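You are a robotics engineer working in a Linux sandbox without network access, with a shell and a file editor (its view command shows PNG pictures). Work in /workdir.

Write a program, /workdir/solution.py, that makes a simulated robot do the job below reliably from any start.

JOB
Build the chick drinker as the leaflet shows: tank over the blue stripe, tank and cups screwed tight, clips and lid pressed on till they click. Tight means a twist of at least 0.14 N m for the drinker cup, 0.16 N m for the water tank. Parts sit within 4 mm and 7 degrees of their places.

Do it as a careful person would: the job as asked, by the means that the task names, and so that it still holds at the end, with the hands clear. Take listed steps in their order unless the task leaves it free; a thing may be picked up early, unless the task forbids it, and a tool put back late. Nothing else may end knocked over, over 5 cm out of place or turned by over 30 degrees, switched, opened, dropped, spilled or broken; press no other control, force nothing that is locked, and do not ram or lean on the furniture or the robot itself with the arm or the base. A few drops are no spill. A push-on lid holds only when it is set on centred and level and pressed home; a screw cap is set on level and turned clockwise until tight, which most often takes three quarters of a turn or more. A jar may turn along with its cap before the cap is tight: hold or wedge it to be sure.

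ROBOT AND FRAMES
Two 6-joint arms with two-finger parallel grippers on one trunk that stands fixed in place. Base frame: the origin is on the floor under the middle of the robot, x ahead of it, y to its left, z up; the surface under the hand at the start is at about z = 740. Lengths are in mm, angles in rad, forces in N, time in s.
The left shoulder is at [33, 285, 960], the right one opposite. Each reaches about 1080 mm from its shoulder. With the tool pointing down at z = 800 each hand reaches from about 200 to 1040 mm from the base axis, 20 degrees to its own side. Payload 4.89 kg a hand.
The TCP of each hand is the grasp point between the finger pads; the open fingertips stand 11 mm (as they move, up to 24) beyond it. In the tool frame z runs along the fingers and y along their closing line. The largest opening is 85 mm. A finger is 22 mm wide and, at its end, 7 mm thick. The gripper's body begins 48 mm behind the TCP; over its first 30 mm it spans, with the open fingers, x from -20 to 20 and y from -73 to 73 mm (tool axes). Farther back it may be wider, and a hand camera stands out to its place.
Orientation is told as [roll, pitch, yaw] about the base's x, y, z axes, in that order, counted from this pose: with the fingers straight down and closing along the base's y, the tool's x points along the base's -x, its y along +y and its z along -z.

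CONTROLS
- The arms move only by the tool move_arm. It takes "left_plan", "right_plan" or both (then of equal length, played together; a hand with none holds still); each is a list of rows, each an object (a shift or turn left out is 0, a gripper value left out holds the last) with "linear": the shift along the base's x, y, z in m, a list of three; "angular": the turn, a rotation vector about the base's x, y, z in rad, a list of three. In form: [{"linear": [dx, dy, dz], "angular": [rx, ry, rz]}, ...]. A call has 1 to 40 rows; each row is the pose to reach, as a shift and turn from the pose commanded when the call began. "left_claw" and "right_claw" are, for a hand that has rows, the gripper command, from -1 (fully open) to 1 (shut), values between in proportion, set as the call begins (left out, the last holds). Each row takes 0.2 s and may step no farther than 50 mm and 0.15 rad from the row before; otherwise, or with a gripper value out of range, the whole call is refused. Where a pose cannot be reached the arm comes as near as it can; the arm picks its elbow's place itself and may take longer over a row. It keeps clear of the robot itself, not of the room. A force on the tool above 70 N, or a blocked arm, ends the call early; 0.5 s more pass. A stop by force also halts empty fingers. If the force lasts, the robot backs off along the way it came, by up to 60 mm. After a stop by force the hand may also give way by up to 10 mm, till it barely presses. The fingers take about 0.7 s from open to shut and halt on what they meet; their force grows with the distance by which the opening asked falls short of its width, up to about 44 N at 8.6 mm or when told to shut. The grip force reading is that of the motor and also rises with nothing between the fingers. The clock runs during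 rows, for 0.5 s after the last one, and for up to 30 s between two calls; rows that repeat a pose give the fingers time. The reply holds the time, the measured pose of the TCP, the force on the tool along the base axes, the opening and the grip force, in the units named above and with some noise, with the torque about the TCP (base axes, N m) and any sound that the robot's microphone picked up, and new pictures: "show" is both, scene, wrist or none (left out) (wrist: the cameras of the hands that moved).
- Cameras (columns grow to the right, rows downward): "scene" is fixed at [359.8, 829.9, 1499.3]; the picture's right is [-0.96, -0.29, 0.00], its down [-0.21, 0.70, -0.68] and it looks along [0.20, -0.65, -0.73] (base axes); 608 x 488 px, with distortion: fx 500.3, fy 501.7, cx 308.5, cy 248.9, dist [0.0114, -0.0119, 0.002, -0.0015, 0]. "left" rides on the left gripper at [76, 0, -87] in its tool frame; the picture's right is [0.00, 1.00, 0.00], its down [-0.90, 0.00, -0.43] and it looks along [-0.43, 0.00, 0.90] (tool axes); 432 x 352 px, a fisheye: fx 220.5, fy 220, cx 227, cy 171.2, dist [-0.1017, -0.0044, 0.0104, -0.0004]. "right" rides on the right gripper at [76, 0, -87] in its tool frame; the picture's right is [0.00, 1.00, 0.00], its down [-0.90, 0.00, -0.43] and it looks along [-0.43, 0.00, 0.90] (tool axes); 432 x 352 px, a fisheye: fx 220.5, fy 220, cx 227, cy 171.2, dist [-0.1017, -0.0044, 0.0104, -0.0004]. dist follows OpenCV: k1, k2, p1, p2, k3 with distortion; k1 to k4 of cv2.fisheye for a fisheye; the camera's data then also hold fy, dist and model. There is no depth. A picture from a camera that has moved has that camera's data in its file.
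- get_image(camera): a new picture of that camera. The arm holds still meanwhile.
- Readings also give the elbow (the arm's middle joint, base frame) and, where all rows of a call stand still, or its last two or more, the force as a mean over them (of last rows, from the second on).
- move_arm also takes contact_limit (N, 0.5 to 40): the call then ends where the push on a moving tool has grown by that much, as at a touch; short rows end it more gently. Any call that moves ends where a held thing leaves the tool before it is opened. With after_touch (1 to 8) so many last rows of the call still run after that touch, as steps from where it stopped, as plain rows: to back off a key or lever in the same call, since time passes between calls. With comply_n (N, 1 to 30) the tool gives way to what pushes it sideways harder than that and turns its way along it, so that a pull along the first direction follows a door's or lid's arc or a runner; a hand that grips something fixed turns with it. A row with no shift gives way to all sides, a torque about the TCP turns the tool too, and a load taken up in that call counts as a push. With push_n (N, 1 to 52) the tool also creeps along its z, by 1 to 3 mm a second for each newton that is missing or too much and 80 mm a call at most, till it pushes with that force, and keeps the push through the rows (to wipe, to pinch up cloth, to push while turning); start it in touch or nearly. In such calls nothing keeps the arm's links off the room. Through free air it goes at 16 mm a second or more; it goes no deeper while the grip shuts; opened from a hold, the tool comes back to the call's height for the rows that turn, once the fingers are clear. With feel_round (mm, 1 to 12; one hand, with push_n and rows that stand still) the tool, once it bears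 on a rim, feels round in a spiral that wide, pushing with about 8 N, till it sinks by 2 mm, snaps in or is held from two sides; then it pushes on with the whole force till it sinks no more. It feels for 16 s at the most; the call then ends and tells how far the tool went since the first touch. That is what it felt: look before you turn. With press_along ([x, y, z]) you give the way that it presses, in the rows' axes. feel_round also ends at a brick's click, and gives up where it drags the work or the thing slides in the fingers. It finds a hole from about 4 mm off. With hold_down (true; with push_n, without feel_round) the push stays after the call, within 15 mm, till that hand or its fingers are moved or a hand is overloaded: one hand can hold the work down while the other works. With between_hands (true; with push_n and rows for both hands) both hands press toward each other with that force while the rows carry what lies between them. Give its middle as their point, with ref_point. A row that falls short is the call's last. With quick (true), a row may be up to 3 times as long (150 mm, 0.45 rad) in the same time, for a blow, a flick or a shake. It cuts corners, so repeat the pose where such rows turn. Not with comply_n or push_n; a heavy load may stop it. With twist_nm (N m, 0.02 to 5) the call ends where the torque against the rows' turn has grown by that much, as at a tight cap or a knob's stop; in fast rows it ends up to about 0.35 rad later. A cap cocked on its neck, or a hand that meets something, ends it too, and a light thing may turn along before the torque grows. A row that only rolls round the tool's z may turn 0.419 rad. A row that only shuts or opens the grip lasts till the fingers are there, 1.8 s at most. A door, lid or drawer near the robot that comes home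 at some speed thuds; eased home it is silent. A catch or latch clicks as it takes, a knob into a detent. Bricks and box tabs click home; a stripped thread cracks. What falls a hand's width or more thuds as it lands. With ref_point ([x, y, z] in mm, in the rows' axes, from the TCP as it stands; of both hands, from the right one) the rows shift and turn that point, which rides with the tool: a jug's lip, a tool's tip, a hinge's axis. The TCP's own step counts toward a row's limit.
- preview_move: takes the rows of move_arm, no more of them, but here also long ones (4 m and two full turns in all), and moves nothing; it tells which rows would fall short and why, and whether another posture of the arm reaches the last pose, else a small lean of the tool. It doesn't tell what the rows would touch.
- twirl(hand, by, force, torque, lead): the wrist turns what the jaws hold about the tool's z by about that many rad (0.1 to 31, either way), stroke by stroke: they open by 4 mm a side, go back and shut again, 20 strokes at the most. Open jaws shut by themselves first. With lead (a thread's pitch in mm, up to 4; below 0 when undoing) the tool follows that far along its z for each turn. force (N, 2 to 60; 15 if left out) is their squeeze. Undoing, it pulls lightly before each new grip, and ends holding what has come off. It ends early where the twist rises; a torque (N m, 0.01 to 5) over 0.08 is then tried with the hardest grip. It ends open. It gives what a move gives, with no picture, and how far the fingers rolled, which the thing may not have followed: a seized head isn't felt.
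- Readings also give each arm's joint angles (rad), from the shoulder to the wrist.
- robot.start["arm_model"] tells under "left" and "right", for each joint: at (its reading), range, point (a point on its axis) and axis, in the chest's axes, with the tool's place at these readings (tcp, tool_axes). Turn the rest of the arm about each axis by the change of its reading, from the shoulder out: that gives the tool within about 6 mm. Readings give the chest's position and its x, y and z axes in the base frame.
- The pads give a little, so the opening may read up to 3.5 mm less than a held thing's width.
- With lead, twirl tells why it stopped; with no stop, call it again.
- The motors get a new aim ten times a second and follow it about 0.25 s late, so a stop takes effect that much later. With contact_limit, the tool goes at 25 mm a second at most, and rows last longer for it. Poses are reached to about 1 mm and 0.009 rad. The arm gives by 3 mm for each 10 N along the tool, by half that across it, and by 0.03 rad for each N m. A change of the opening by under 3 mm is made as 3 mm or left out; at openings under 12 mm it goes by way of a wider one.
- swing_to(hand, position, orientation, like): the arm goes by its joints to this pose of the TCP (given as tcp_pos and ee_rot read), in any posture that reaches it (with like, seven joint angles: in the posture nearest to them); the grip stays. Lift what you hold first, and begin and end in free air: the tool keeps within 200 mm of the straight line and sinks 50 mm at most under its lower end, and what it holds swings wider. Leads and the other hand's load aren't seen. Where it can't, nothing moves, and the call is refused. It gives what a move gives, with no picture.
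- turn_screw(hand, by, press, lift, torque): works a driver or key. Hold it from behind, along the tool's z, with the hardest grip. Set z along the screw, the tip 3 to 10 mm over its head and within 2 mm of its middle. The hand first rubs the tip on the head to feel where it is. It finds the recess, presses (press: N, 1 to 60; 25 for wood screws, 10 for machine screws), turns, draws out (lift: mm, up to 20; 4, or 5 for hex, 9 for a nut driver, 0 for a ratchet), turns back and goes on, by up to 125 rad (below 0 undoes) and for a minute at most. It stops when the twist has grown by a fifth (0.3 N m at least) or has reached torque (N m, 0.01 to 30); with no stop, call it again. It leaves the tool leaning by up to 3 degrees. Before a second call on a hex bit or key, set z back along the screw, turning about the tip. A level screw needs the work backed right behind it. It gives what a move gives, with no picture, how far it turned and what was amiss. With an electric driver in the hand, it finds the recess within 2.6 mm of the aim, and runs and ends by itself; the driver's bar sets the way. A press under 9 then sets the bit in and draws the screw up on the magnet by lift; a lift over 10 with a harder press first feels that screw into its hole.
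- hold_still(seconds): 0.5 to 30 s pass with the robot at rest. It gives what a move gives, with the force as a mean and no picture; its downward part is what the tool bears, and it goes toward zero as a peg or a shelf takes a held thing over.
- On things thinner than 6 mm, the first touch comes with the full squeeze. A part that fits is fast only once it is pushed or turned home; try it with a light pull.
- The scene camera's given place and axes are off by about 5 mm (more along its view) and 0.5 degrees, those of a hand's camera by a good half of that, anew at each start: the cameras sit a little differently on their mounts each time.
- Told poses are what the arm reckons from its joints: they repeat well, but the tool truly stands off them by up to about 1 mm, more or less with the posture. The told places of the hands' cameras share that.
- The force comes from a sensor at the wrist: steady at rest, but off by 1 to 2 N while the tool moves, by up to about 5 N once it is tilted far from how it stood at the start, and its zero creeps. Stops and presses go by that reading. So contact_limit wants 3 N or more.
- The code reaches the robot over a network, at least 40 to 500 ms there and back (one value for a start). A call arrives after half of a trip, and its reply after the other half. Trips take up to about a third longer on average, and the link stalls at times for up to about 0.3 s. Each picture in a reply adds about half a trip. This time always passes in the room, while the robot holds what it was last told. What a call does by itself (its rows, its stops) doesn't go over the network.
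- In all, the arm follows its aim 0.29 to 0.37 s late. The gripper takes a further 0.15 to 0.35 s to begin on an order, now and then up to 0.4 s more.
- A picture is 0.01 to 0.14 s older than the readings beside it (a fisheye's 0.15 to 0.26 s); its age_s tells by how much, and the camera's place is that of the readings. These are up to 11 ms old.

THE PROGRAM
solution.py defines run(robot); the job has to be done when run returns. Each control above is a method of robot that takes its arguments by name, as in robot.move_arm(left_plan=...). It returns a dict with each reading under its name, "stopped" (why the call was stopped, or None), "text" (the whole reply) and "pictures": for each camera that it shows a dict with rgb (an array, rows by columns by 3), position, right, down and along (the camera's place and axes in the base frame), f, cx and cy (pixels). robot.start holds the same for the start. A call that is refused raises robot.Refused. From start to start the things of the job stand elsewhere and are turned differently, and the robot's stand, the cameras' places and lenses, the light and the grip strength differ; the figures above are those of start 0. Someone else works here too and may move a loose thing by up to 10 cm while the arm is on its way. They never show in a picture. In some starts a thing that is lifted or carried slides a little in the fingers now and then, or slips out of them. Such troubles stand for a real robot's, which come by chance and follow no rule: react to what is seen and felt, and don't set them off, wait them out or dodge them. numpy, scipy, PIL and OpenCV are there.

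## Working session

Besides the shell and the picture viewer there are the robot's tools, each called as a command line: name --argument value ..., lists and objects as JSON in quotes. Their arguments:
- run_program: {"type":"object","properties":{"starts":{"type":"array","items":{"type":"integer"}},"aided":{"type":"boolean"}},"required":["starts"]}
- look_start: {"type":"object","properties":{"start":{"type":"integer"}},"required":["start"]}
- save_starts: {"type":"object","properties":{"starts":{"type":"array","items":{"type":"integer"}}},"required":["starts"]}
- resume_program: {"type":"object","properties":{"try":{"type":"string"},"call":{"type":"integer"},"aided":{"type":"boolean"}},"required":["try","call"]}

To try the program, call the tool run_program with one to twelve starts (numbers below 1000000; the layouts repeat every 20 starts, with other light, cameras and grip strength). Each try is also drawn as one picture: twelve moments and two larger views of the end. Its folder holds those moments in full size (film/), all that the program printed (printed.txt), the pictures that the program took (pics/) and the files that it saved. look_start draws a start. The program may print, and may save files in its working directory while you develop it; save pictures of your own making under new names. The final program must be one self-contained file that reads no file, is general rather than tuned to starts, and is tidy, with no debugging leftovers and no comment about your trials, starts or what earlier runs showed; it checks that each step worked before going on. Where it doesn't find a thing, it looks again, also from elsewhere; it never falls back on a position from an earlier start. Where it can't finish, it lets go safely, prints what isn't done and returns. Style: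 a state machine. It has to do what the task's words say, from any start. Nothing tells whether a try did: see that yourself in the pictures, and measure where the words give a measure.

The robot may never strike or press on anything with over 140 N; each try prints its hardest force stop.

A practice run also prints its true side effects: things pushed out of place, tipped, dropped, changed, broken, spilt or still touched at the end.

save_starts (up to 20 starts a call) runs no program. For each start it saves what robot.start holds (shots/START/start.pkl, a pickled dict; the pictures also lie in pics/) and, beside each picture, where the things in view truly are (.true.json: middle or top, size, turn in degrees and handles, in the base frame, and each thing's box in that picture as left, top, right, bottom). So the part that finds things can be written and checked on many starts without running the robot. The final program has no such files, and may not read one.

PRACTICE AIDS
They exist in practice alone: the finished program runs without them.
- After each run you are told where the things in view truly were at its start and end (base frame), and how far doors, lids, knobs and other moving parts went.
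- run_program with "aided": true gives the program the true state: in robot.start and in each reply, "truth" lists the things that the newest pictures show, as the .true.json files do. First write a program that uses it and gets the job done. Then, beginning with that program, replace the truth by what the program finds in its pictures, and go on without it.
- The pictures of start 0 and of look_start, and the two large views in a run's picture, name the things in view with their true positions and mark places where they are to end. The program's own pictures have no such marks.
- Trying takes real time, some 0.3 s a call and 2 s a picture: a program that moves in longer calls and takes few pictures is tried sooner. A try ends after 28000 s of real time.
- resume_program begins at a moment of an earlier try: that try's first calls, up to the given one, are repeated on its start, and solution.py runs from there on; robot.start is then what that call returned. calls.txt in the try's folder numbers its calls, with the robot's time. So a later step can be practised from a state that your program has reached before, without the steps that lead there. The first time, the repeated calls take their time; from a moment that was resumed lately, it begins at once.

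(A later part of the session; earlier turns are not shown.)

```bash
cd /workdir && wc -l src/*.py && cat build.sh && cat src/a_geometry.py
```

```text
  378 src/a_geometry.py
  444 src/b_vision.py
  372 src/c_arm.py
  381 src/d_job.py
 1575 total
#!/bin/bash
# build.sh dev|final : joins src/*.py into solution.py; final drops the #DBG lines
cd /workdir
cat src/[a-e]_*.py > tmp/dev.py
if [ "$1" = final ]; then grep -v '#DBG' tmp/dev.py > solution.py; elif [ "$1" = dev ]; then cp tmp/dev.py solution.py; fi
"""Builds the chick drinker in the order of the leaflet.

The hand cameras find the parts by colour and shape, are calibrated on them, and measure each part
and its seat by their edges just before use. A part that no arm can take straight to its seat is
first set down within better reach. The work is a state machine, see Job. Lengths are in mm.
"""
import enum
import functools
import itertools
import operator
import re
from dataclasses import dataclass

import cv2
import numpy as np
from scipy.spatial.transform import Rotation
import builtins, pickle, time  #DBG
LOG = open('log.txt', 'w')  #DBG
np.set_printoptions(precision=2, suppress=True, linewidth=200)  #DBG
def log(*a): builtins.print(*a, file=LOG, flush=True)  #DBG

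TABLE = 740.0
UP = np.array([0.0, 0.0, 1.0])
TOOL_DOWN = np.diag([-1.0, 1.0, -1.0])
norm = np.linalg.norm
first = operator.itemgetter(0)


# ------------------------------------------------------------------------------------ geometry

def turned(vector):
    """The rotation matrix of a rotation vector."""
    return Rotation.from_rotvec(vector).as_matrix()


def turn_of(matrix):
    """The rotation vector of a rotation matrix."""
    return Rotation.from_matrix(matrix).as_rotvec()


def wrapped(angle):
    return (angle + np.pi) % (2 * np.pi) - np.pi


class Frame:
    """A rigid pose: an origin, and three axes as the columns of a matrix."""

    def __init__(self, origin=(0, 0, 0), axes=np.eye(3)):
        self.origin = np.array(origin, float)
        self.axes = np.array(axes, float)

    @staticmethod
    def upright(x, y, z, yaw=0.0):
        cos, sin = np.cos(yaw), np.sin(yaw)
        return Frame((x, y, z), [[cos, -sin, 0], [sin, cos, 0], [0, 0, 1]])

    def __mul__(self, other):
        return Frame(self.outer(other.origin), self.axes @ other.axes)

    def inverse(self):
        return Frame(self.inner(np.zeros(3)), self.axes.T)

    def outer(self, points):
        return points @ self.axes.T + self.origin

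    def inner(self, points):
        return (points - self.origin) @ self.axes

    def shifted(self, by):
        return Frame(self.origin + by, self.axes)

    def nudged(self, twist):
        """This pose after a shift and a turn, both in its own axes."""
        return self * Frame(twist[:3], turned(twist[3:]))

    @property
    def yaw(self):
        return np.arctan2(-self.axes[0, 1], self.axes[1, 1])

    @property
    def tilt(self):
        return np.arccos(min(1.0, abs(self.axes[2, 2])))
    def __repr__(self): return '<%.1f %.1f %.1f y%.3f t%.3f>' % (*self.origin, self.yaw, self.tilt)  #DBG


def tool_pose(x, y, z, yaw):
    return Frame.upright(x, y, z, yaw) * Frame(axes=TOOL_DOWN)


class Box:
    """A block between the given bounds; foot tells whether its lowest edges show."""

    def __init__(self, x, y, z, foot=False):
        self.low, self.high = np.sort(np.array([x, y, z], float)).T
        points, tangents = [], []
        for axis, length in enumerate(self.high - self.low):
            if length < 5:
                continue
            count = int(min(length / 2.5, 10 + length / 12))
            for one in (self.low, self.high):
                for other in (self.low, self.high):
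                    line = np.empty((count, 3))
                    line[:, axis] = np.linspace(self.low[axis] + 2, self.high[axis] - 2, count)
                    line[:, axis - 1], line[:, axis - 2] = one[axis - 1], other[axis - 2]
                    if foot or line[0, 2] > self.low[2]:
                        points.append(line)
                        tangents.append(np.tile(np.eye(3)[axis], (count, 1)))
        self.lines = np.vstack(points), np.vstack(tangents)
        self.corners = np.array(list(itertools.product(*zip(self.low, self.high))))

    def edges(self, eye):
        """Points on the edges that an eye may see, and the edges' directions there."""
        return self.lines

    def passage(self, points, ways):
        """The fractions of their ways at which rays from points enter and leave the solid."""
        low, high = (self.low + 0.1 - points) / ways, (self.high - 0.1 - points) / ways
        return np.minimum(low, high).max(1), np.maximum(low, high).min(1)

    def flat_distance(self, points):
        """The signed distance from the solid's outline as seen from above."""
        beyond = np.maximum(self.low - points, points - self.high)[..., :2]
        return norm(np.maximum(beyond, 0), axis=-1) + np.minimum(beyond.max(-1), 0)


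class Drum:
    """An upright cylinder; bore is the radius of its open mouth, foot as for Box."""

    def __init__(self, radius, z, x=0.0, y=0.0, bore=0.0, foot=False):
        self.radius, self.middle = radius, np.array([x, y], float)
        self.low = np.array([x - radius, y - radius, z[0]])
        self.high = np.array([x + radius, y + radius, z[1]])
        self.rims = [(radius, z[1])] + [(bore, z[1])] * (bore > 0) + [(radius, z[0])] * foot

    def edges(self, eye):
        points, tangents = [], []
        angles = np.linspace(0, 2 * np.pi, 4 * int(3 + self.radius / 3), endpoint=False)
        ring = np.c_[np.cos(angles), np.sin(angles)]
        for radius, z in self.rims:
            points.append(np.c_[self.middle + radius * ring, np.full(len(ring), z)])
            tangents.append(np.cross(UP, np.c_[ring, np.zeros(len(ring))]))
        way = eye[:2] - self.middle
        heights = np.arange(self.low[2] + 2.5, self.high[2] - 2, 2 + self.high[2] / 50)
        if norm(way) > 1.5 * self.radius:
            for side in (-1, 1):
                angle = np.arctan2(way[1], way[0]) + side * np.arccos(self.radius / norm(way))
                flank = self.middle + self.radius * np.array([np.cos(angle), np.sin(angle)])
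                points.append(np.c_[np.tile(flank, (len(heights), 1)), heights])
                tangents.append(np.tile(UP, (len(heights), 1)))
        return np.vstack(points), np.vstack(tangents)

    def passage(self, points, ways):
        start, way = points[:, :2] - self.middle, ways[:, :2]
        square, mixed = (way * way).sum(1), (start * way).sum(1)
        root = np.sqrt(mixed ** 2 - square * ((start * start).sum(1) - (self.radius - 0.1) ** 2))
        low = (self.low[2] + 0.1 - points[:, 2]) / ways[:, 2]
        high = (self.high[2] - 0.1 - points[:, 2]) / ways[:, 2]
        return (np.maximum((-mixed - root) / square, np.minimum(low, high)),
                np.minimum((root - mixed) / square, np.maximum(low, high)))

    def flat_distance(self, points):
        return norm(points[..., :2] - self.middle, axis=-1) - self.radius


def solid_distance(solid, points):
    """The distance of points from a box or drum, below zero inside it."""
    flat = solid.flat_distance(points)
    upright = np.maximum(solid.low[2] - points[..., 2], points[..., 2] - solid.high[2])
    outside = np.hypot(np.maximum(flat, 0), np.maximum(upright, 0))
    return outside + np.minimum(np.maximum(flat, upright), 0)


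# --------------------------------------------------------------------------------- the things

@dataclass(frozen=True)
class Mark:
    """A colour expected at height z: within the solid (band None) or in a band round it."""
    colour: str
    z: float
    solids: tuple
    band: tuple = None
    weight: float = 1.0


@dataclass(frozen=True)
class Grip:
    """The jaws' gap, the fingertips' height over the foot, and the place and turn on the part."""
    width: float
    tips: float
    along: float = 0.0
    turn: float = 0.0


@dataclass(frozen=True, eq=False)
class Kind:
    """A sort of thing, about the middle of its foot.

    It looks the same after a turn by period, which is 0 if it is round. The first mark has its
    main colour, the first grip is the one to assemble it with, and badges are coloured points
    that tell its ends apart.
    """
    name: str
    count: int
    period: float
    solids: tuple
    marks: tuple
    grips: tuple = ()
    badges: tuple = ()

    def bounds(self):
        low = np.min([solid.low for solid in self.solids], 0)
        return Box(*np.c_[low, np.max([solid.high for solid in self.solids], 0)])

    def hull(self):
        """A grid of points that fills the bounds."""
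        spans = zip(self.bounds.low, self.bounds.high)
        lines = [np.linspace(low, high, int((high - low) / 25) + 2) for low, high in spans]
        return np.array(list(itertools.product(*lines)))

    @property
    def turns(self):
        """The turns about its upright after which it looks the same."""
        return np.arange(0, FULL - 0.01, self.period or FULL / 24)

    @property
    def radius(self):
        return norm(self.bounds.high[:2]) if self.period else self.bounds.high[0]


def on_table(colour, *slices):
    """Marks for solids of one colour, sliced at given heights, with bare table round them."""
    marks = [Mark(colour, z, solids) for z, *solids in slices]
    return (*marks, *(Mark('table', z, solids, (4, 13), 1 / len(slices)) for z, *solids in slices))


def both(size):
    return -size, size


SADDLES, BLUE_STUD, BRASS_STUDS = (-80, 80), -122, (-40, 40, 120)
FULL, HALF, ROUND = 2 * np.pi, np.pi, 0.0


def define_kinds():
    """The kinds of things, in the order in which they are looked for."""
    base, stripe = Box(both(150), both(50), (0, 40)), Box((-140, -104), both(40), (39, 40.2))
    saddles = []
    for x in SADDLES:
        span = (x - 7, x + 7)
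        saddles += [Box(span, both(36.5), (39, 42)), Box(span, both(11.5), (39, 56))]
        for side in (-1, 1):
            saddles += [Box(span, (11.5 * side, 18 * side), (40, 78)),
                        Drum(3.9, (41, 44), x, 28 * side)]
    yield Kind('stand', 1, FULL, (base, stripe, *saddles),
               (Mark('light', 40, [Box((-60, 60), both(45), (0, 40))]), Mark('blue', 40, [stripe]),
                Mark('table', 30, [base], (4, 16), 0.7)),
               badges=[('blue', (-122, y, 40.5)) for y in (-33, 33)])

    marks = [Mark('paper', 0, [Box((2, 40), both(210), (0, 1))]),
             Mark('table', 0, [Box((-18, -2), both(210), (0, 1))])]
    for side in (-1, 1):
        marks += [Mark('paper', 0, [Box((2, 25), (185 * side, 210 * side), (0, 1))], None, 0.6),
                  Mark('table', 0, [Box((-5, 15), (213 * side, 240 * side), (0, 1))], None, 0.6)]
    slope = [Box((z / 2, 205), both(218), (z, z + 27)) for z in range(0, 270, 27)]
    yield Kind('leaflet', 1, FULL, slope, marks)

    bowl = Drum(25, (13, 38), bore=22.4, foot=True)
    yield Kind('cup', 3, ROUND, (bowl, Drum(11, (0, 14))), on_table('red', (16, bowl), (36, bowl)),
               [Grip(50, 20)])

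    disc, stem = Drum(15, (0, 12.5)), Drum(6.3, (12, 42))
    yield Kind('float', 3, ROUND, (disc, stem), on_table('yellow', (7, disc)), [Grip(12.7, 26.5)])

    collar, basket = Drum(27, (24, 40), bore=23.5), Drum(23, (0, 25))
    yield Kind('strainer', 1, ROUND, (collar, basket),
               on_table('green', (8, basket), (38, collar)), [Grip(54, 26.5)])

    cover, knob = Drum(27, (6, 10)), Drum(9, (9, 28))
    yield Kind('lid', 1, ROUND, (cover, knob, Drum(22, (0, 7))), on_table('blue', (8, cover)),
               [Grip(18, 14.5)])

    tube = Box(both(160), both(11), (0, 22))
    studs = [Drum(5.9, (21, 30), BLUE_STUD), *(Drum(4.8, (21, 28), x) for x in BRASS_STUDS)]
    ribs = [Box((66.5 * end, 72.5 * end), (10 * side, 14 * side), (0, 22))
            for end in (-1, 1) for side in (-1, 1)]
    yield Kind('pipe', 1, FULL, (tube, *studs, *ribs), on_table('light', (20, tube)),
               [Grip(22, 7)], [('blue', (BLUE_STUD, 0, 30.5))])

    barrel = Drum(27, (14, 140), bore=24)
    yield Kind('tank', 1, ROUND, (barrel, Drum(14, (0, 15))),
               (*on_table('pale', (25, barrel)), Mark('pale', 135, [barrel])), [Grip(54, 112)])

    bridge = Box(both(7), both(22.5), (15, 19), foot=True)
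    legs = [Box(both(7), (18.5 * side, 22.5 * side), (0, 19)) for side in (-1, 1)]
    yield Kind('clip', 2, HALF, (bridge, *legs), on_table('black', (16, bridge)),
               [Grip(45, 5), Grip(14, 5, turn=HALF / 2)])

    head, spigot = Box((-2, 18), both(12), (0, 24)), Box((-18, -1), both(7.8), (4.2, 19.8), True)
    yield Kind('plug', 2, FULL, (head, spigot), on_table('grey', (14, head, spigot)),
               [Grip(24, 5, along=10), Grip(36, 4, turn=HALF / 2)])


KINDS = {kind.name: kind for kind in define_kinds()}


class Thing:
    """One thing and where it is: on the table, or borne by a host (a thing or an arm)."""

    def __init__(self, kind, pose):
        self.kind, self.host, self.offset = kind, None, pose

    @property
    def pose(self):
        return self.host.pose * self.offset if self.host else self.offset

    @pose.setter
    def pose(self, pose):
        self.offset = self.host.pose.inverse() * pose if self.host else pose

    @property
    def middle(self):
        return self.pose.outer(UP * self.kind.bounds.high[2] / 2)

    def attach(self, host, pose=None):
        pose = pose or self.pose
        self.host = host
        self.pose = pose

    def rests_on(self, other):
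        return self is other or isinstance(self.host, Thing) and self.host.rests_on(other)

    def distance(self, points):
        """The distance of each point from the thing; rough where all of them are far off."""
        points = self.pose.inner(points)
        rough = solid_distance(self.kind.bounds, points)
        if rough.min() > 110:
            return rough
        return np.min([solid_distance(solid, points) for solid in self.kind.solids], 0)

    def hides(self, points, eye):
        """Which of the points the thing hides from the eye."""
        pose = self.pose
        points = pose.inner(points)
        ways = pose.inner(eye) - points

        def blocks(solid):
            with np.errstate(all='ignore'):
                enter, leave = solid.passage(points, ways)
            return (leave > np.maximum(enter, 0)) & (enter < 1)

        rough = blocks(self.kind.bounds)
        return np.any([blocks(solid) for solid in self.kind.solids], 0) if rough.any() else rough
    def __repr__(self): return self.kind.name + repr(self.pose)  #DBG


def fingertip(width):
    """How far the fingertips stand beyond the TCP at this opening."""
    return float(np.interp(width, (21, 42, 64, 85), (23.6, 21.6, 17.5, 11)))


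@functools.lru_cache(64)
def finger_balls(width):
    """Balls (x, y, z, radius) in the tool frame that cover the fingers and the palm."""
    gap, tip = width / 2, fingertip(width)
    joint, knuckle = (gap + 26, tip - 47), (51 + 0.17 * width, -67 - 0.15 * width)
    finger = [(x, gap + 3.5, tip - 4.5, 5) for x in (-7, 0, 7)]
    finger += [(x, gap + 5.5, tip - back, 6.5) for x in (-6, 6) for back in (13, 22, 31)]
    links = [(gap + 8, tip - 45), (gap + 17, tip - 47), *np.linspace(joint, knuckle, 4)]
    finger += [(x, *place, 9.5) for x in (-7, 7) for place in links]
    finger.append((0, gap / 2 + 10, tip / 2 - 66, 21))
    finger = np.array(finger)
    return np.vstack([finger, finger * (1, -1, 1, 1), (0, 0, -90, 41)])


BODY_BALLS = np.array([(0, 0, -125, 43), (0, 0, -165, 43), (0, 0, -205, 43), (0, 0, -242, 62),
                       (78, 0, -100, 28), (55, 0, -128, 24), (-42, 0, -150, 30)], float)
```

```bash
cd /workdir && cat src/b_vision.py
```

```text
# -------------------------------------------------------------------------------------- seeing

FIELD = 1.0  # the greatest angle from its axis at which a hand camera sees


def ramp(value, none, full):
    return np.clip((value - none) / (full - none), 0, 1).astype(np.float32)


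class Camera:
    """What is learnt of one hand camera: the error of its told place, and the table's tint."""

    def __init__(self):
        self.error = Frame()
        self.tints = []


class View:
    """One picture of a hand camera, with the fingers as they stood."""

    def __init__(self, camera, picture, tool, width):
        self.camera, self.lens = camera, picture
        axes = np.array([picture[axis] for axis in ('right', 'down', 'along')]).T
        self.told = Frame(picture['position'], Rotation.from_matrix(axes).as_matrix())
        self.image = cv2.GaussianBlur(picture['rgb'].astype(np.float32), (0, 0), 0.6)
        red, green, blue = cv2.split(np.log(cv2.GaussianBlur(self.image, (0, 0), 0.5) + 4))
        self.tint = cv2.merge([red - green, blue - green, green])
        balls = finger_balls(round(width))
        self.fingers = tool.outer(balls[:, :3]), balls[:, 3]
        self.colours = {}
        self.tool, self.width = tool, width  #DBG
        if tool.origin[2] > TABLE + 200:
            self.note_table_tint()

    @property
    def pose(self):
        return self.told * self.camera.error

    def bent(self, angle):
        """Where the fisheye shows a ray at this angle from its axis, in focal lengths."""
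        return angle * np.polyval([*self.lens['dist'][::-1], 1], angle * angle)

    def project(self, points):
        """The pixels at which points appear, and whether they lie within the fisheye's field."""
        x, y, z = np.moveaxis(self.pose.inner(points), -1, 0)
        aside = np.hypot(x, y) + 1e-9
        angle = np.arctan2(aside, z)
        scale = self.bent(angle) / aside
        column = x * scale * self.lens['f'] + self.lens['cx']
        row = y * scale * self.lens['fy'] + self.lens['cy']
        rows, columns = self.image.shape[:2]
        within = (angle < FIELD) & (abs(column - columns / 2) < columns / 2 - 5)
        return np.stack([column, row], -1), within & (abs(row - rows / 2) < rows / 2 - 5)

    @staticmethod
    def sample(image, pixels):
        """The image's values at a two-dimensional array of pixels."""
        return cv2.remap(image, pixels.astype(np.float32), None, cv2.INTER_LINEAR)

    def unmasked(self):
        """An image that is 1 where the room shows and 0 where the gripper does."""
        image = np.ones(self.image.shape[:2], np.float32)
        around = np.array(np.meshgrid(*[(-1, -0.5, 0, 0.5, 1)] * 3)).reshape(3, -1).T + 1e-6
        around /= norm(around, axis=1, keepdims=True)
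        for middle, radius in zip(*self.fingers):
            pixels = self.project(middle + (radius + 3) * around)[0]
            cv2.fillConvexPoly(image, cv2.convexHull(pixels.astype(np.int32)), 0)
        return image

    def shows(self, points, things):
        """Which points lie in the picture, hidden neither by the fingers nor by the things."""
        eye = self.pose.origin
        shown = self.project(points)[1]
        middles, radii = self.fingers
        length = norm(points - eye, axis=1, keepdims=True)
        ahead = (points - eye) / length @ (middles - eye).T
        slack = (radii + 1) ** 2 - (((middles - eye) ** 2).sum(1) - ahead ** 2)
        shown &= ~((slack > 0) & (ahead - np.sqrt(abs(slack)) < length)).any(1)
        for thing in things:
            if shown.any():
                shown[shown] = ~thing.hides(points[shown], eye)
        return shown

    def rays(self):
        """The way that each pixel looks, in the camera's axes."""
        row, column = np.indices(self.image.shape[:2])
        x = (column - self.lens['cx']) / self.lens['f']
        y = (row - self.lens['cy']) / self.lens['fy']
        aside, angles = np.hypot(x, y) + 1e-9, np.linspace(0, 1.5, 150)
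        angle = np.interp(aside, self.bent(angles), angles)
        return np.dstack([x / aside * np.sin(angle), y / aside * np.sin(angle), np.cos(angle)])

    def silhouette(self, thing, things):
        """Masks of the thing's visible pixels and of a rim round them, and the share that shows."""
        inside, rim = np.zeros((2, *self.image.shape[:2]), bool)
        pixels, within = self.project(thing.pose.outer(thing.kind.bounds.corners))
        if within.mean() < 0.3:
            return inside, rim, 0.0
        (left, top), (right, bottom) = np.maximum(pixels.min(0) - 14, 0), pixels.max(0) + 14
        crop = np.s_[int(top):int(bottom), int(left):int(right)]
        rays = self.rays[crop]
        points, eye = self.pose.outer(1500 * rays.reshape(-1, 3)), self.pose.origin
        shape = thing.hides(points, eye).reshape(rays.shape[:2])
        clear = (self.unmasked[crop] > 0) & (rays[..., 2] > np.cos(FIELD))
        away = cv2.distanceTransform((~shape).astype(np.uint8), cv2.DIST_L2, 3)
        inside[crop], rim[crop] = shape & clear, (away > 1.2) & (away < 5) & clear
        for other in things:
            if other is not thing and not other.kind.name == 'leaflet':
                covered = other.hides(points, eye).reshape(shape.shape)
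                rim[crop] &= ~covered
                if norm(other.middle - eye) < norm(thing.middle - eye) or other.rests_on(thing):
                    inside[crop] &= ~covered
        return inside, rim, inside.sum() / max(1, shape.sum())

    def note_table_tint(self):
        x, y = np.meshgrid(np.arange(450, 900, 10), np.arange(-350, 550, 10))
        pixels, within = self.project(np.dstack([x, y, np.full(x.shape, TABLE)]))
        within &= self.sample(self.unmasked, pixels) > 0.5
        if within.sum() > 500:
            self.camera.tints.append(np.median(self.sample(self.tint, pixels)[within], 0))

    def colour(self, name):
        """An image of how much each pixel has the named colour, judged against the table's."""
        if not self.colours:
            red, blue, light = cv2.split(self.tint - np.median(self.camera.tints, 0))
            warmth = 1 + 1.26 * red - 1.7 * blue  # 0 for grey, 1 for the table's brown
            hue = 0.8 * red + 0.6 * blue  # above 0 towards red, below 0 towards green
            tan = ramp(abs(hue), 0.35, 0.2)
            plain = tan * ramp(abs(warmth + 0.1), 0.75, 0.45)
            black = tan * ramp(light, -0.05, -0.35) * ramp(warmth, 1.3, 0.8)
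            table = tan * ramp(warmth, 0.35, 0.6) * ramp(light, 0.6, 0.35) * (1 - black)
            self.colours = dict(
                table=table,
                black=black,
                red=ramp(hue, 0.2, 0.4),
                yellow=ramp(hue, -0.2, -0.4) * ramp(warmth, 1.2, 1.6) * ramp(light, 0, 0.3),
                green=ramp(hue, -0.25, -0.55) * ramp(warmth, 1.8, 1.3),
                blue=ramp(warmth, -0.6, -1.1),
                grey=plain * ramp(light, -0.9, -0.3) * ramp(light, 0.8, 0.5),
                pale=plain * ramp(light, -0.8, -0.3),
                light=plain * ramp(light, 0.1, 0.4),
                paper=(1 - table) * ramp(light, 0.2, 0.7))
        return self.colours[name]


class TopView:
    """Pictures laid over each other as seen from straight above, within a window (x0, x1, y0, y1)."""
    CELL = 2.5

    def __init__(self, views, window):
        self.views = views
        self.x, self.y = np.meshgrid(np.arange(*window[:2], self.CELL),
                                     np.arange(*window[2:], self.CELL), indexing='ij')
        self.sights, self.layers = {}, {}

    def layer(self, colour, z):
        """How much each cell at height z over the table has the colour; nearer views count more."""
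        if z not in self.sights:
            points = np.dstack([self.x, self.y, np.full(self.x.shape, TABLE + z)])
            self.sights[z] = []
            for view in self.views:
                pixels, within = view.project(points)
                nearness = (400 / norm(points - view.pose.origin, axis=-1)) ** 4
                weight = within * view.sample(view.unmasked, pixels) * nearness
                self.sights[z].append((view, pixels.astype(np.float32), weight.astype(np.float32)))
        if (colour, z) not in self.layers:
            total = sum(weight * view.sample(view.colour(colour), pixels)
                        for view, pixels, weight in self.sights[z])
            weights = sum(weight for _, _, weight in self.sights[z])
            self.layers[colour, z] = (total + 0.003) / (weights + 0.01)
        return self.layers[colour, z]

    def likeness(self, kind, yaw):
        """How well the kind's marks agree with the pictures at each cell, from 0 to 1."""
        score = 1.0
        for mark in kind.marks:
            size = max(norm(np.maximum(-solid.low, solid.high)[:2]) for solid in mark.solids)
            count = int((size + 16) / self.CELL)
            steps = np.arange(-count, count + 1) * self.CELL
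            x, y = np.meshgrid(steps, steps, indexing='ij')
            points = Frame.upright(0, 0, 0, yaw).inner(np.dstack([x, y, 0 * x]))
            distance = np.min([solid.flat_distance(points) for solid in mark.solids], 0)
            near, far = mark.band or (-np.inf, -1)
            kernel = np.clip(np.minimum(distance - near, far - distance) / self.CELL + 0.5, 0, 1)
            share = cv2.filter2D(self.layer(mark.colour, mark.z), -1, kernel / kernel.sum(),
                                 borderType=cv2.BORDER_REPLICATE)
            score = score * (1 - mark.weight + mark.weight * share)
        return score

    def find(self, kind):
        """The poses in which such a thing may stand, the likeliest first."""
        yaws = [0.0]
        if kind.name == 'leaflet':
            yaws = np.arange(-0.5, 0.5, 0.02)
        elif kind.period:
            yaws = np.arange(0, kind.period, max(0.06, 4 / kind.radius))
        best, best_yaw = np.zeros((2, *self.x.shape))
        for yaw in yaws:
            score = self.likeness(kind, yaw)
            best_yaw[score > best] = yaw
            best = np.maximum(best, score)
        while best.max() > 0.12:
            cell = np.unravel_index(best.argmax(), best.shape)
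            yield Frame.upright(self.x[cell], self.y[cell], TABLE, best_yaw[cell])
            best[np.hypot(self.x - self.x[cell], self.y - self.y[cell]) < kind.radius + 10] = 0


# How far a fit may shift (mm) and turn (rad) a thing, along and about its own axes.
SLIDING = np.array([8, 8, 0, 0, 0, 0.2])
SEATED = np.array([3, 3, 0, 0, 0, 0.01])
HELD = np.array([4, 0.3, 4, 0.003, 0.08, 0.01])
MOUNTED_CAMERA = np.array([4, 4, 4, 0.01, 0.01, 0.01])


class Outline:
    """The edge points of a thing, and of all it bears, that a view should show."""

    def __init__(self, view, root, things):
        self.view, self.root = view, root
        points, tangents = [], []
        for thing in things:
            if thing.rests_on(root):
                pose = thing.pose
                for solid in thing.kind.solids:
                    places, ways = solid.edges(pose.inner(view.pose.origin))
                    points.append(pose.outer(places))
                    tangents.append(ways @ pose.axes.T)
        points, tangents = np.vstack(points), np.vstack(tangents)
        pixels = view.project(points)[0]
        along = view.project(points + tangents)[0] - pixels
        length = norm(along, axis=1)
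        shown = view.shows(points, things) & (length > 0.25)
        self.points, self.pixels = points[shown], pixels[shown]
        self.along = along[shown] / length[shown, None]
        self.across = self.along[:, ::-1] * (-1, 1)
        flow = [view.project(self.points + 0.1 * axis)[0] - self.pixels for axis in np.eye(3)]
        self.flow = 10 * np.stack([(way * self.across).sum(1) for way in flow], 1)

    def __len__(self):
        return len(self.points)

    def lever(self, frame):
        """How many pixels across its edge each point moves for each twist of the frame."""
        moment = np.cross(self.points - frame.origin, self.flow)
        return np.hstack([self.flow @ frame.axes, moment @ frame.axes])

    def contrast(self, reach):
        """Offsets across the edges, in half pixels up to reach, and the contrast at each."""
        offsets = np.arange(-reach - 1, reach + 1.1, 0.5)
        line = self.pixels[:, None] + offsets[:, None] * self.across[:, None]
        profile = sum(self.view.sample(self.view.image, line + aside * self.along[:, None])
                      for aside in (-1, 0, 1)) / 3
        return offsets[1:-1], norm(profile[:, 2:] - profile[:, :-2], axis=-1)

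    def misses(self, reach):
        """How many pixels off each point the clearest edge lies; NaN where there is none."""
        offsets, contrast = self.contrast(reach)
        peak = contrast[:, 1:-1].argmax(1) + 1
        before, top, after = (contrast[np.arange(len(peak)), peak + step] for step in (-1, 0, 1))
        fine = 0.25 * (before - after) / np.minimum(before - 2 * top + after, -1e-6)
        return np.where((top >= before) & (top >= after) & (top > 5), offsets[peak] + fine, np.nan)

    def hits(self):
        """Which of the points have an edge close by."""
        return abs(self.misses(1.5)) < 0.9 if len(self) else np.zeros(0, bool)


def scan(views, thing, things, freedom):
    """Moves the thing to the best match of its edges, on a grid over the freest three twists."""
    outlines = [outline for view in views if len(outline := Outline(view, thing, things)) >= 12]
    if not outlines:
        return
    lever = np.vstack([outline.lever(thing.pose) for outline in outlines])
    contrast = np.vstack([outline.contrast(30)[1] for outline in outlines])
    sway = freedom * np.sqrt((lever ** 2).mean(0))
    counts = np.minimum(sway, 10).round().astype(int) * (sway >= np.sort(sway)[-3])
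    grids = [np.arange(-count, count + 1) * size / max(pixels, 1e-9)
             for count, size, pixels in zip(counts, freedom, sway)]
    twists = np.array(np.meshgrid(*grids)).reshape(6, -1).T
    index = np.clip(np.round((twists @ lever.T + 30.5) * 2), 0, contrast.shape[1] - 1).astype(int)
    score = np.sqrt(np.minimum(contrast, 40))[np.arange(len(lever)), index].mean(1)
    score -= 0.05 * ((twists / np.maximum(freedom, 1e-9)) ** 2).sum(1)
    thing.pose = thing.pose.nudged(twists[score.argmax()])


def adjust(views, movers, things, freedom, cameras=(), reaches=(2.5, 2, 1.5, 1.5)):
    """Fits the movers' poses, and the cameras' errors, to the edges in the views."""
    unknowns = [*movers, *cameras]
    spread = np.concatenate([freedom] * len(movers) + [MOUNTED_CAMERA] * len(cameras))
    spread[5:6 * len(movers):6] *= [bool(thing.kind.period) for thing in movers]
    moved = np.zeros(len(spread))
    for reach in reaches:
        rows, misses = [np.zeros((0, len(spread)))], [np.zeros(0)]
        for view in views:
            for index, thing in enumerate(movers):
                outline = Outline(view, thing, things)
                if len(outline) >= 12:
                    row = np.zeros((len(outline), len(unknowns), 6))
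                    row[:, index] = outline.lever(thing.pose)
                    if cameras:
                        row[:, unknowns.index(view.camera)] = -outline.lever(view.pose)
                    rows.append(row.reshape(len(outline), -1) * spread)
                    misses.append(outline.misses(reach))
        rows, misses = np.vstack(rows), np.concatenate(misses)
        rows, misses = rows[np.isfinite(misses)], misses[np.isfinite(misses)]
        step = np.zeros(len(spread))
        for _ in range(5):
            weights = 1 / (1 + ((misses - rows @ step) / (reach / 3)) ** 2)
            step = np.linalg.solve(rows.T * weights @ rows + np.eye(len(step)),
                                   rows.T @ (weights * misses) - moved)
        moved += step
        for unknown, twist in zip(unknowns, (step * spread).reshape(-1, 6)):
            if unknown in cameras:
                unknown.error = unknown.error.nudged(twist)
            else:
                unknown.pose = unknown.pose.nudged(twist)


def measure(views, thing, things, freedom):
    """Fits one thing to the views and tells how well its edges then agree with them."""
    freedom = freedom * (1, 1, 1, 1, 1, bool(thing.kind.period))
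    scan(views, thing, things, freedom)
    adjust(views, [thing], things, freedom)
    hits = np.concatenate([Outline(view, thing, things).hits() for view in views])
    return hits.mean() if len(hits) >= 12 else 0.0


def presence(views, thing, things):
    """How clearly the thing's colour fills its silhouette and no more: at best 1."""
    scores, weights = [], []
    for view in views:
        inside, rim, share = view.silhouette(thing, things)
        if share > 0.3 and rim.any():
            colour = view.colour(thing.kind.marks[0].colour)
            scores.append(colour[inside].mean() - colour[rim].mean())
            weights.append(share / norm(thing.middle - view.pose.origin) ** 4)
    return np.average(scores, weights=weights) if scores else 0.0


def badges_match(views, thing, things):
    """Whether those of the thing's badges that should show have their colour in some view."""
    seen = []
    for colour, point in thing.kind.badges:
        point = thing.pose.outer(np.array([point], float))
        seen += [view.sample(view.colour(colour), view.project(point)[0][None]).item()
                 for view in views if view.shows(point, things).all()]
    return not seen or max(seen) > 0.3


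def window_round(place, size):
    return place[0] - size, place[0] + size, place[1] - size, place[1] + size


class World:
    """The things as far as they are known."""
    AREA = (280, 1260, -520, 760)
    CONVINCING = 1.05  # the least sum of agreeing edges and colour, each a share up to 1

    def __init__(self):
        self.things = []
        self.table = None  # the latest top view of the whole area
        self.last_seen = None  # where a thing was that has gone missing since

    def all(self, name):
        return [thing for thing in self.things if thing.kind.name == name]

    def loose(self, name=None):
        """The parts that still stand on the table."""
        return [thing for thing in self.things
                if thing.kind.grips and not thing.host and name in (None, thing.kind.name)]

    def missing(self):
        return [kind for kind in KINDS.values() if len(self.all(kind.name)) < kind.count]

    def is_bare(self, place, radius):
        """Whether bare table was seen in a circle."""
        circle = np.hypot(self.table.x - place[0], self.table.y - place[1]) < radius
        return self.table.layer('table', 0)[circle].mean() > 0.85

    def is_vacant(self, place, but=None):
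        others = [thing for thing in self.things if not thing.rests_on(but)]
        return all(thing.distance(place[None] + 12 * UP)[0] > 6 for thing in others)

    def rate(self, views, thing, pose):
        """Fits the thing to the views from about this pose; gives a score and the fitted pose."""
        views = sorted(views, key=lambda view: norm(view.pose.origin - pose.origin))
        views = [view for view in views if view.project(pose.origin)[1]][:4]
        things = [thing, *(other for other in self.things if other is not thing)]
        before, results = thing.pose, [(0.0, pose)]
        for turn in (0, HALF) if thing.kind.period == FULL else (0,):
            thing.pose = pose * Frame.upright(0, 0, 0, turn)
            if views:
                score = measure(views, thing, things, SLIDING) + presence(views, thing, things)
                results.append((score * badges_match(views, thing, things), thing.pose))
                log('      rate', thing, '%.2f %.2f' % (score, results[-1][0]))  #DBG
        thing.pose = before
        return max(results, key=first)

    def discover(self, views, window=AREA):
        """Adds those of the missing things that the views show within the window."""
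        top = TopView(views, window)
        if window == self.AREA:
            self.table = top
        for kind in self.missing():
            wanted = kind.count - len(self.all(kind.name))
            poses = (pose for pose in top.find(kind) if self.is_vacant(pose.origin))
            if kind.name == 'leaflet':
                self.things += [Thing(kind, pose) for pose in itertools.islice(poses, 1)]
                continue
            rated = [self.rate(views, Thing(kind, pose), pose)
                     for pose in itertools.islice(poses, wanted + 3)]
            for score, pose in sorted(rated, key=first, reverse=True)[:wanted]:
                if score > self.CONVINCING and self.is_vacant(pose.origin):
                    self.things.append(Thing(kind, pose))

    def locate(self, views, thing):
        """Measures a thing on the table anew, also if it was moved; tells whether it was seen."""
        rated = [self.rate(views, thing, thing.pose)]
        if rated[0][0] < self.CONVINCING + 0.3:
            top = TopView(views, window_round(thing.pose.origin, 150 + thing.kind.radius))
            poses = (pose for pose in top.find(thing.kind) if self.is_vacant(pose.origin, thing))
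            rated += [self.rate(views, thing, pose) for pose in itertools.islice(poses, 3)]
        score, pose = max(rated, key=first)
        if score > self.CONVINCING:
            thing.pose = pose
        return score > self.CONVINCING

    def review(self, view):
        """Follows or forgets the loose parts in whose place the view shows bare table."""
        for thing in self.loose():
            if norm(thing.middle - view.pose.origin) < 450:
                inside, _, share = view.silhouette(thing, self.things)
                if share > 0.7 and view.colour('table')[inside].mean() > 0.65:
                    log('   gone', thing)  #DBG
                    if not self.locate([view], thing):
                        self.forget(thing)

    def forget(self, thing):
        self.things.remove(thing)
        self.last_seen = thing.pose.origin
```

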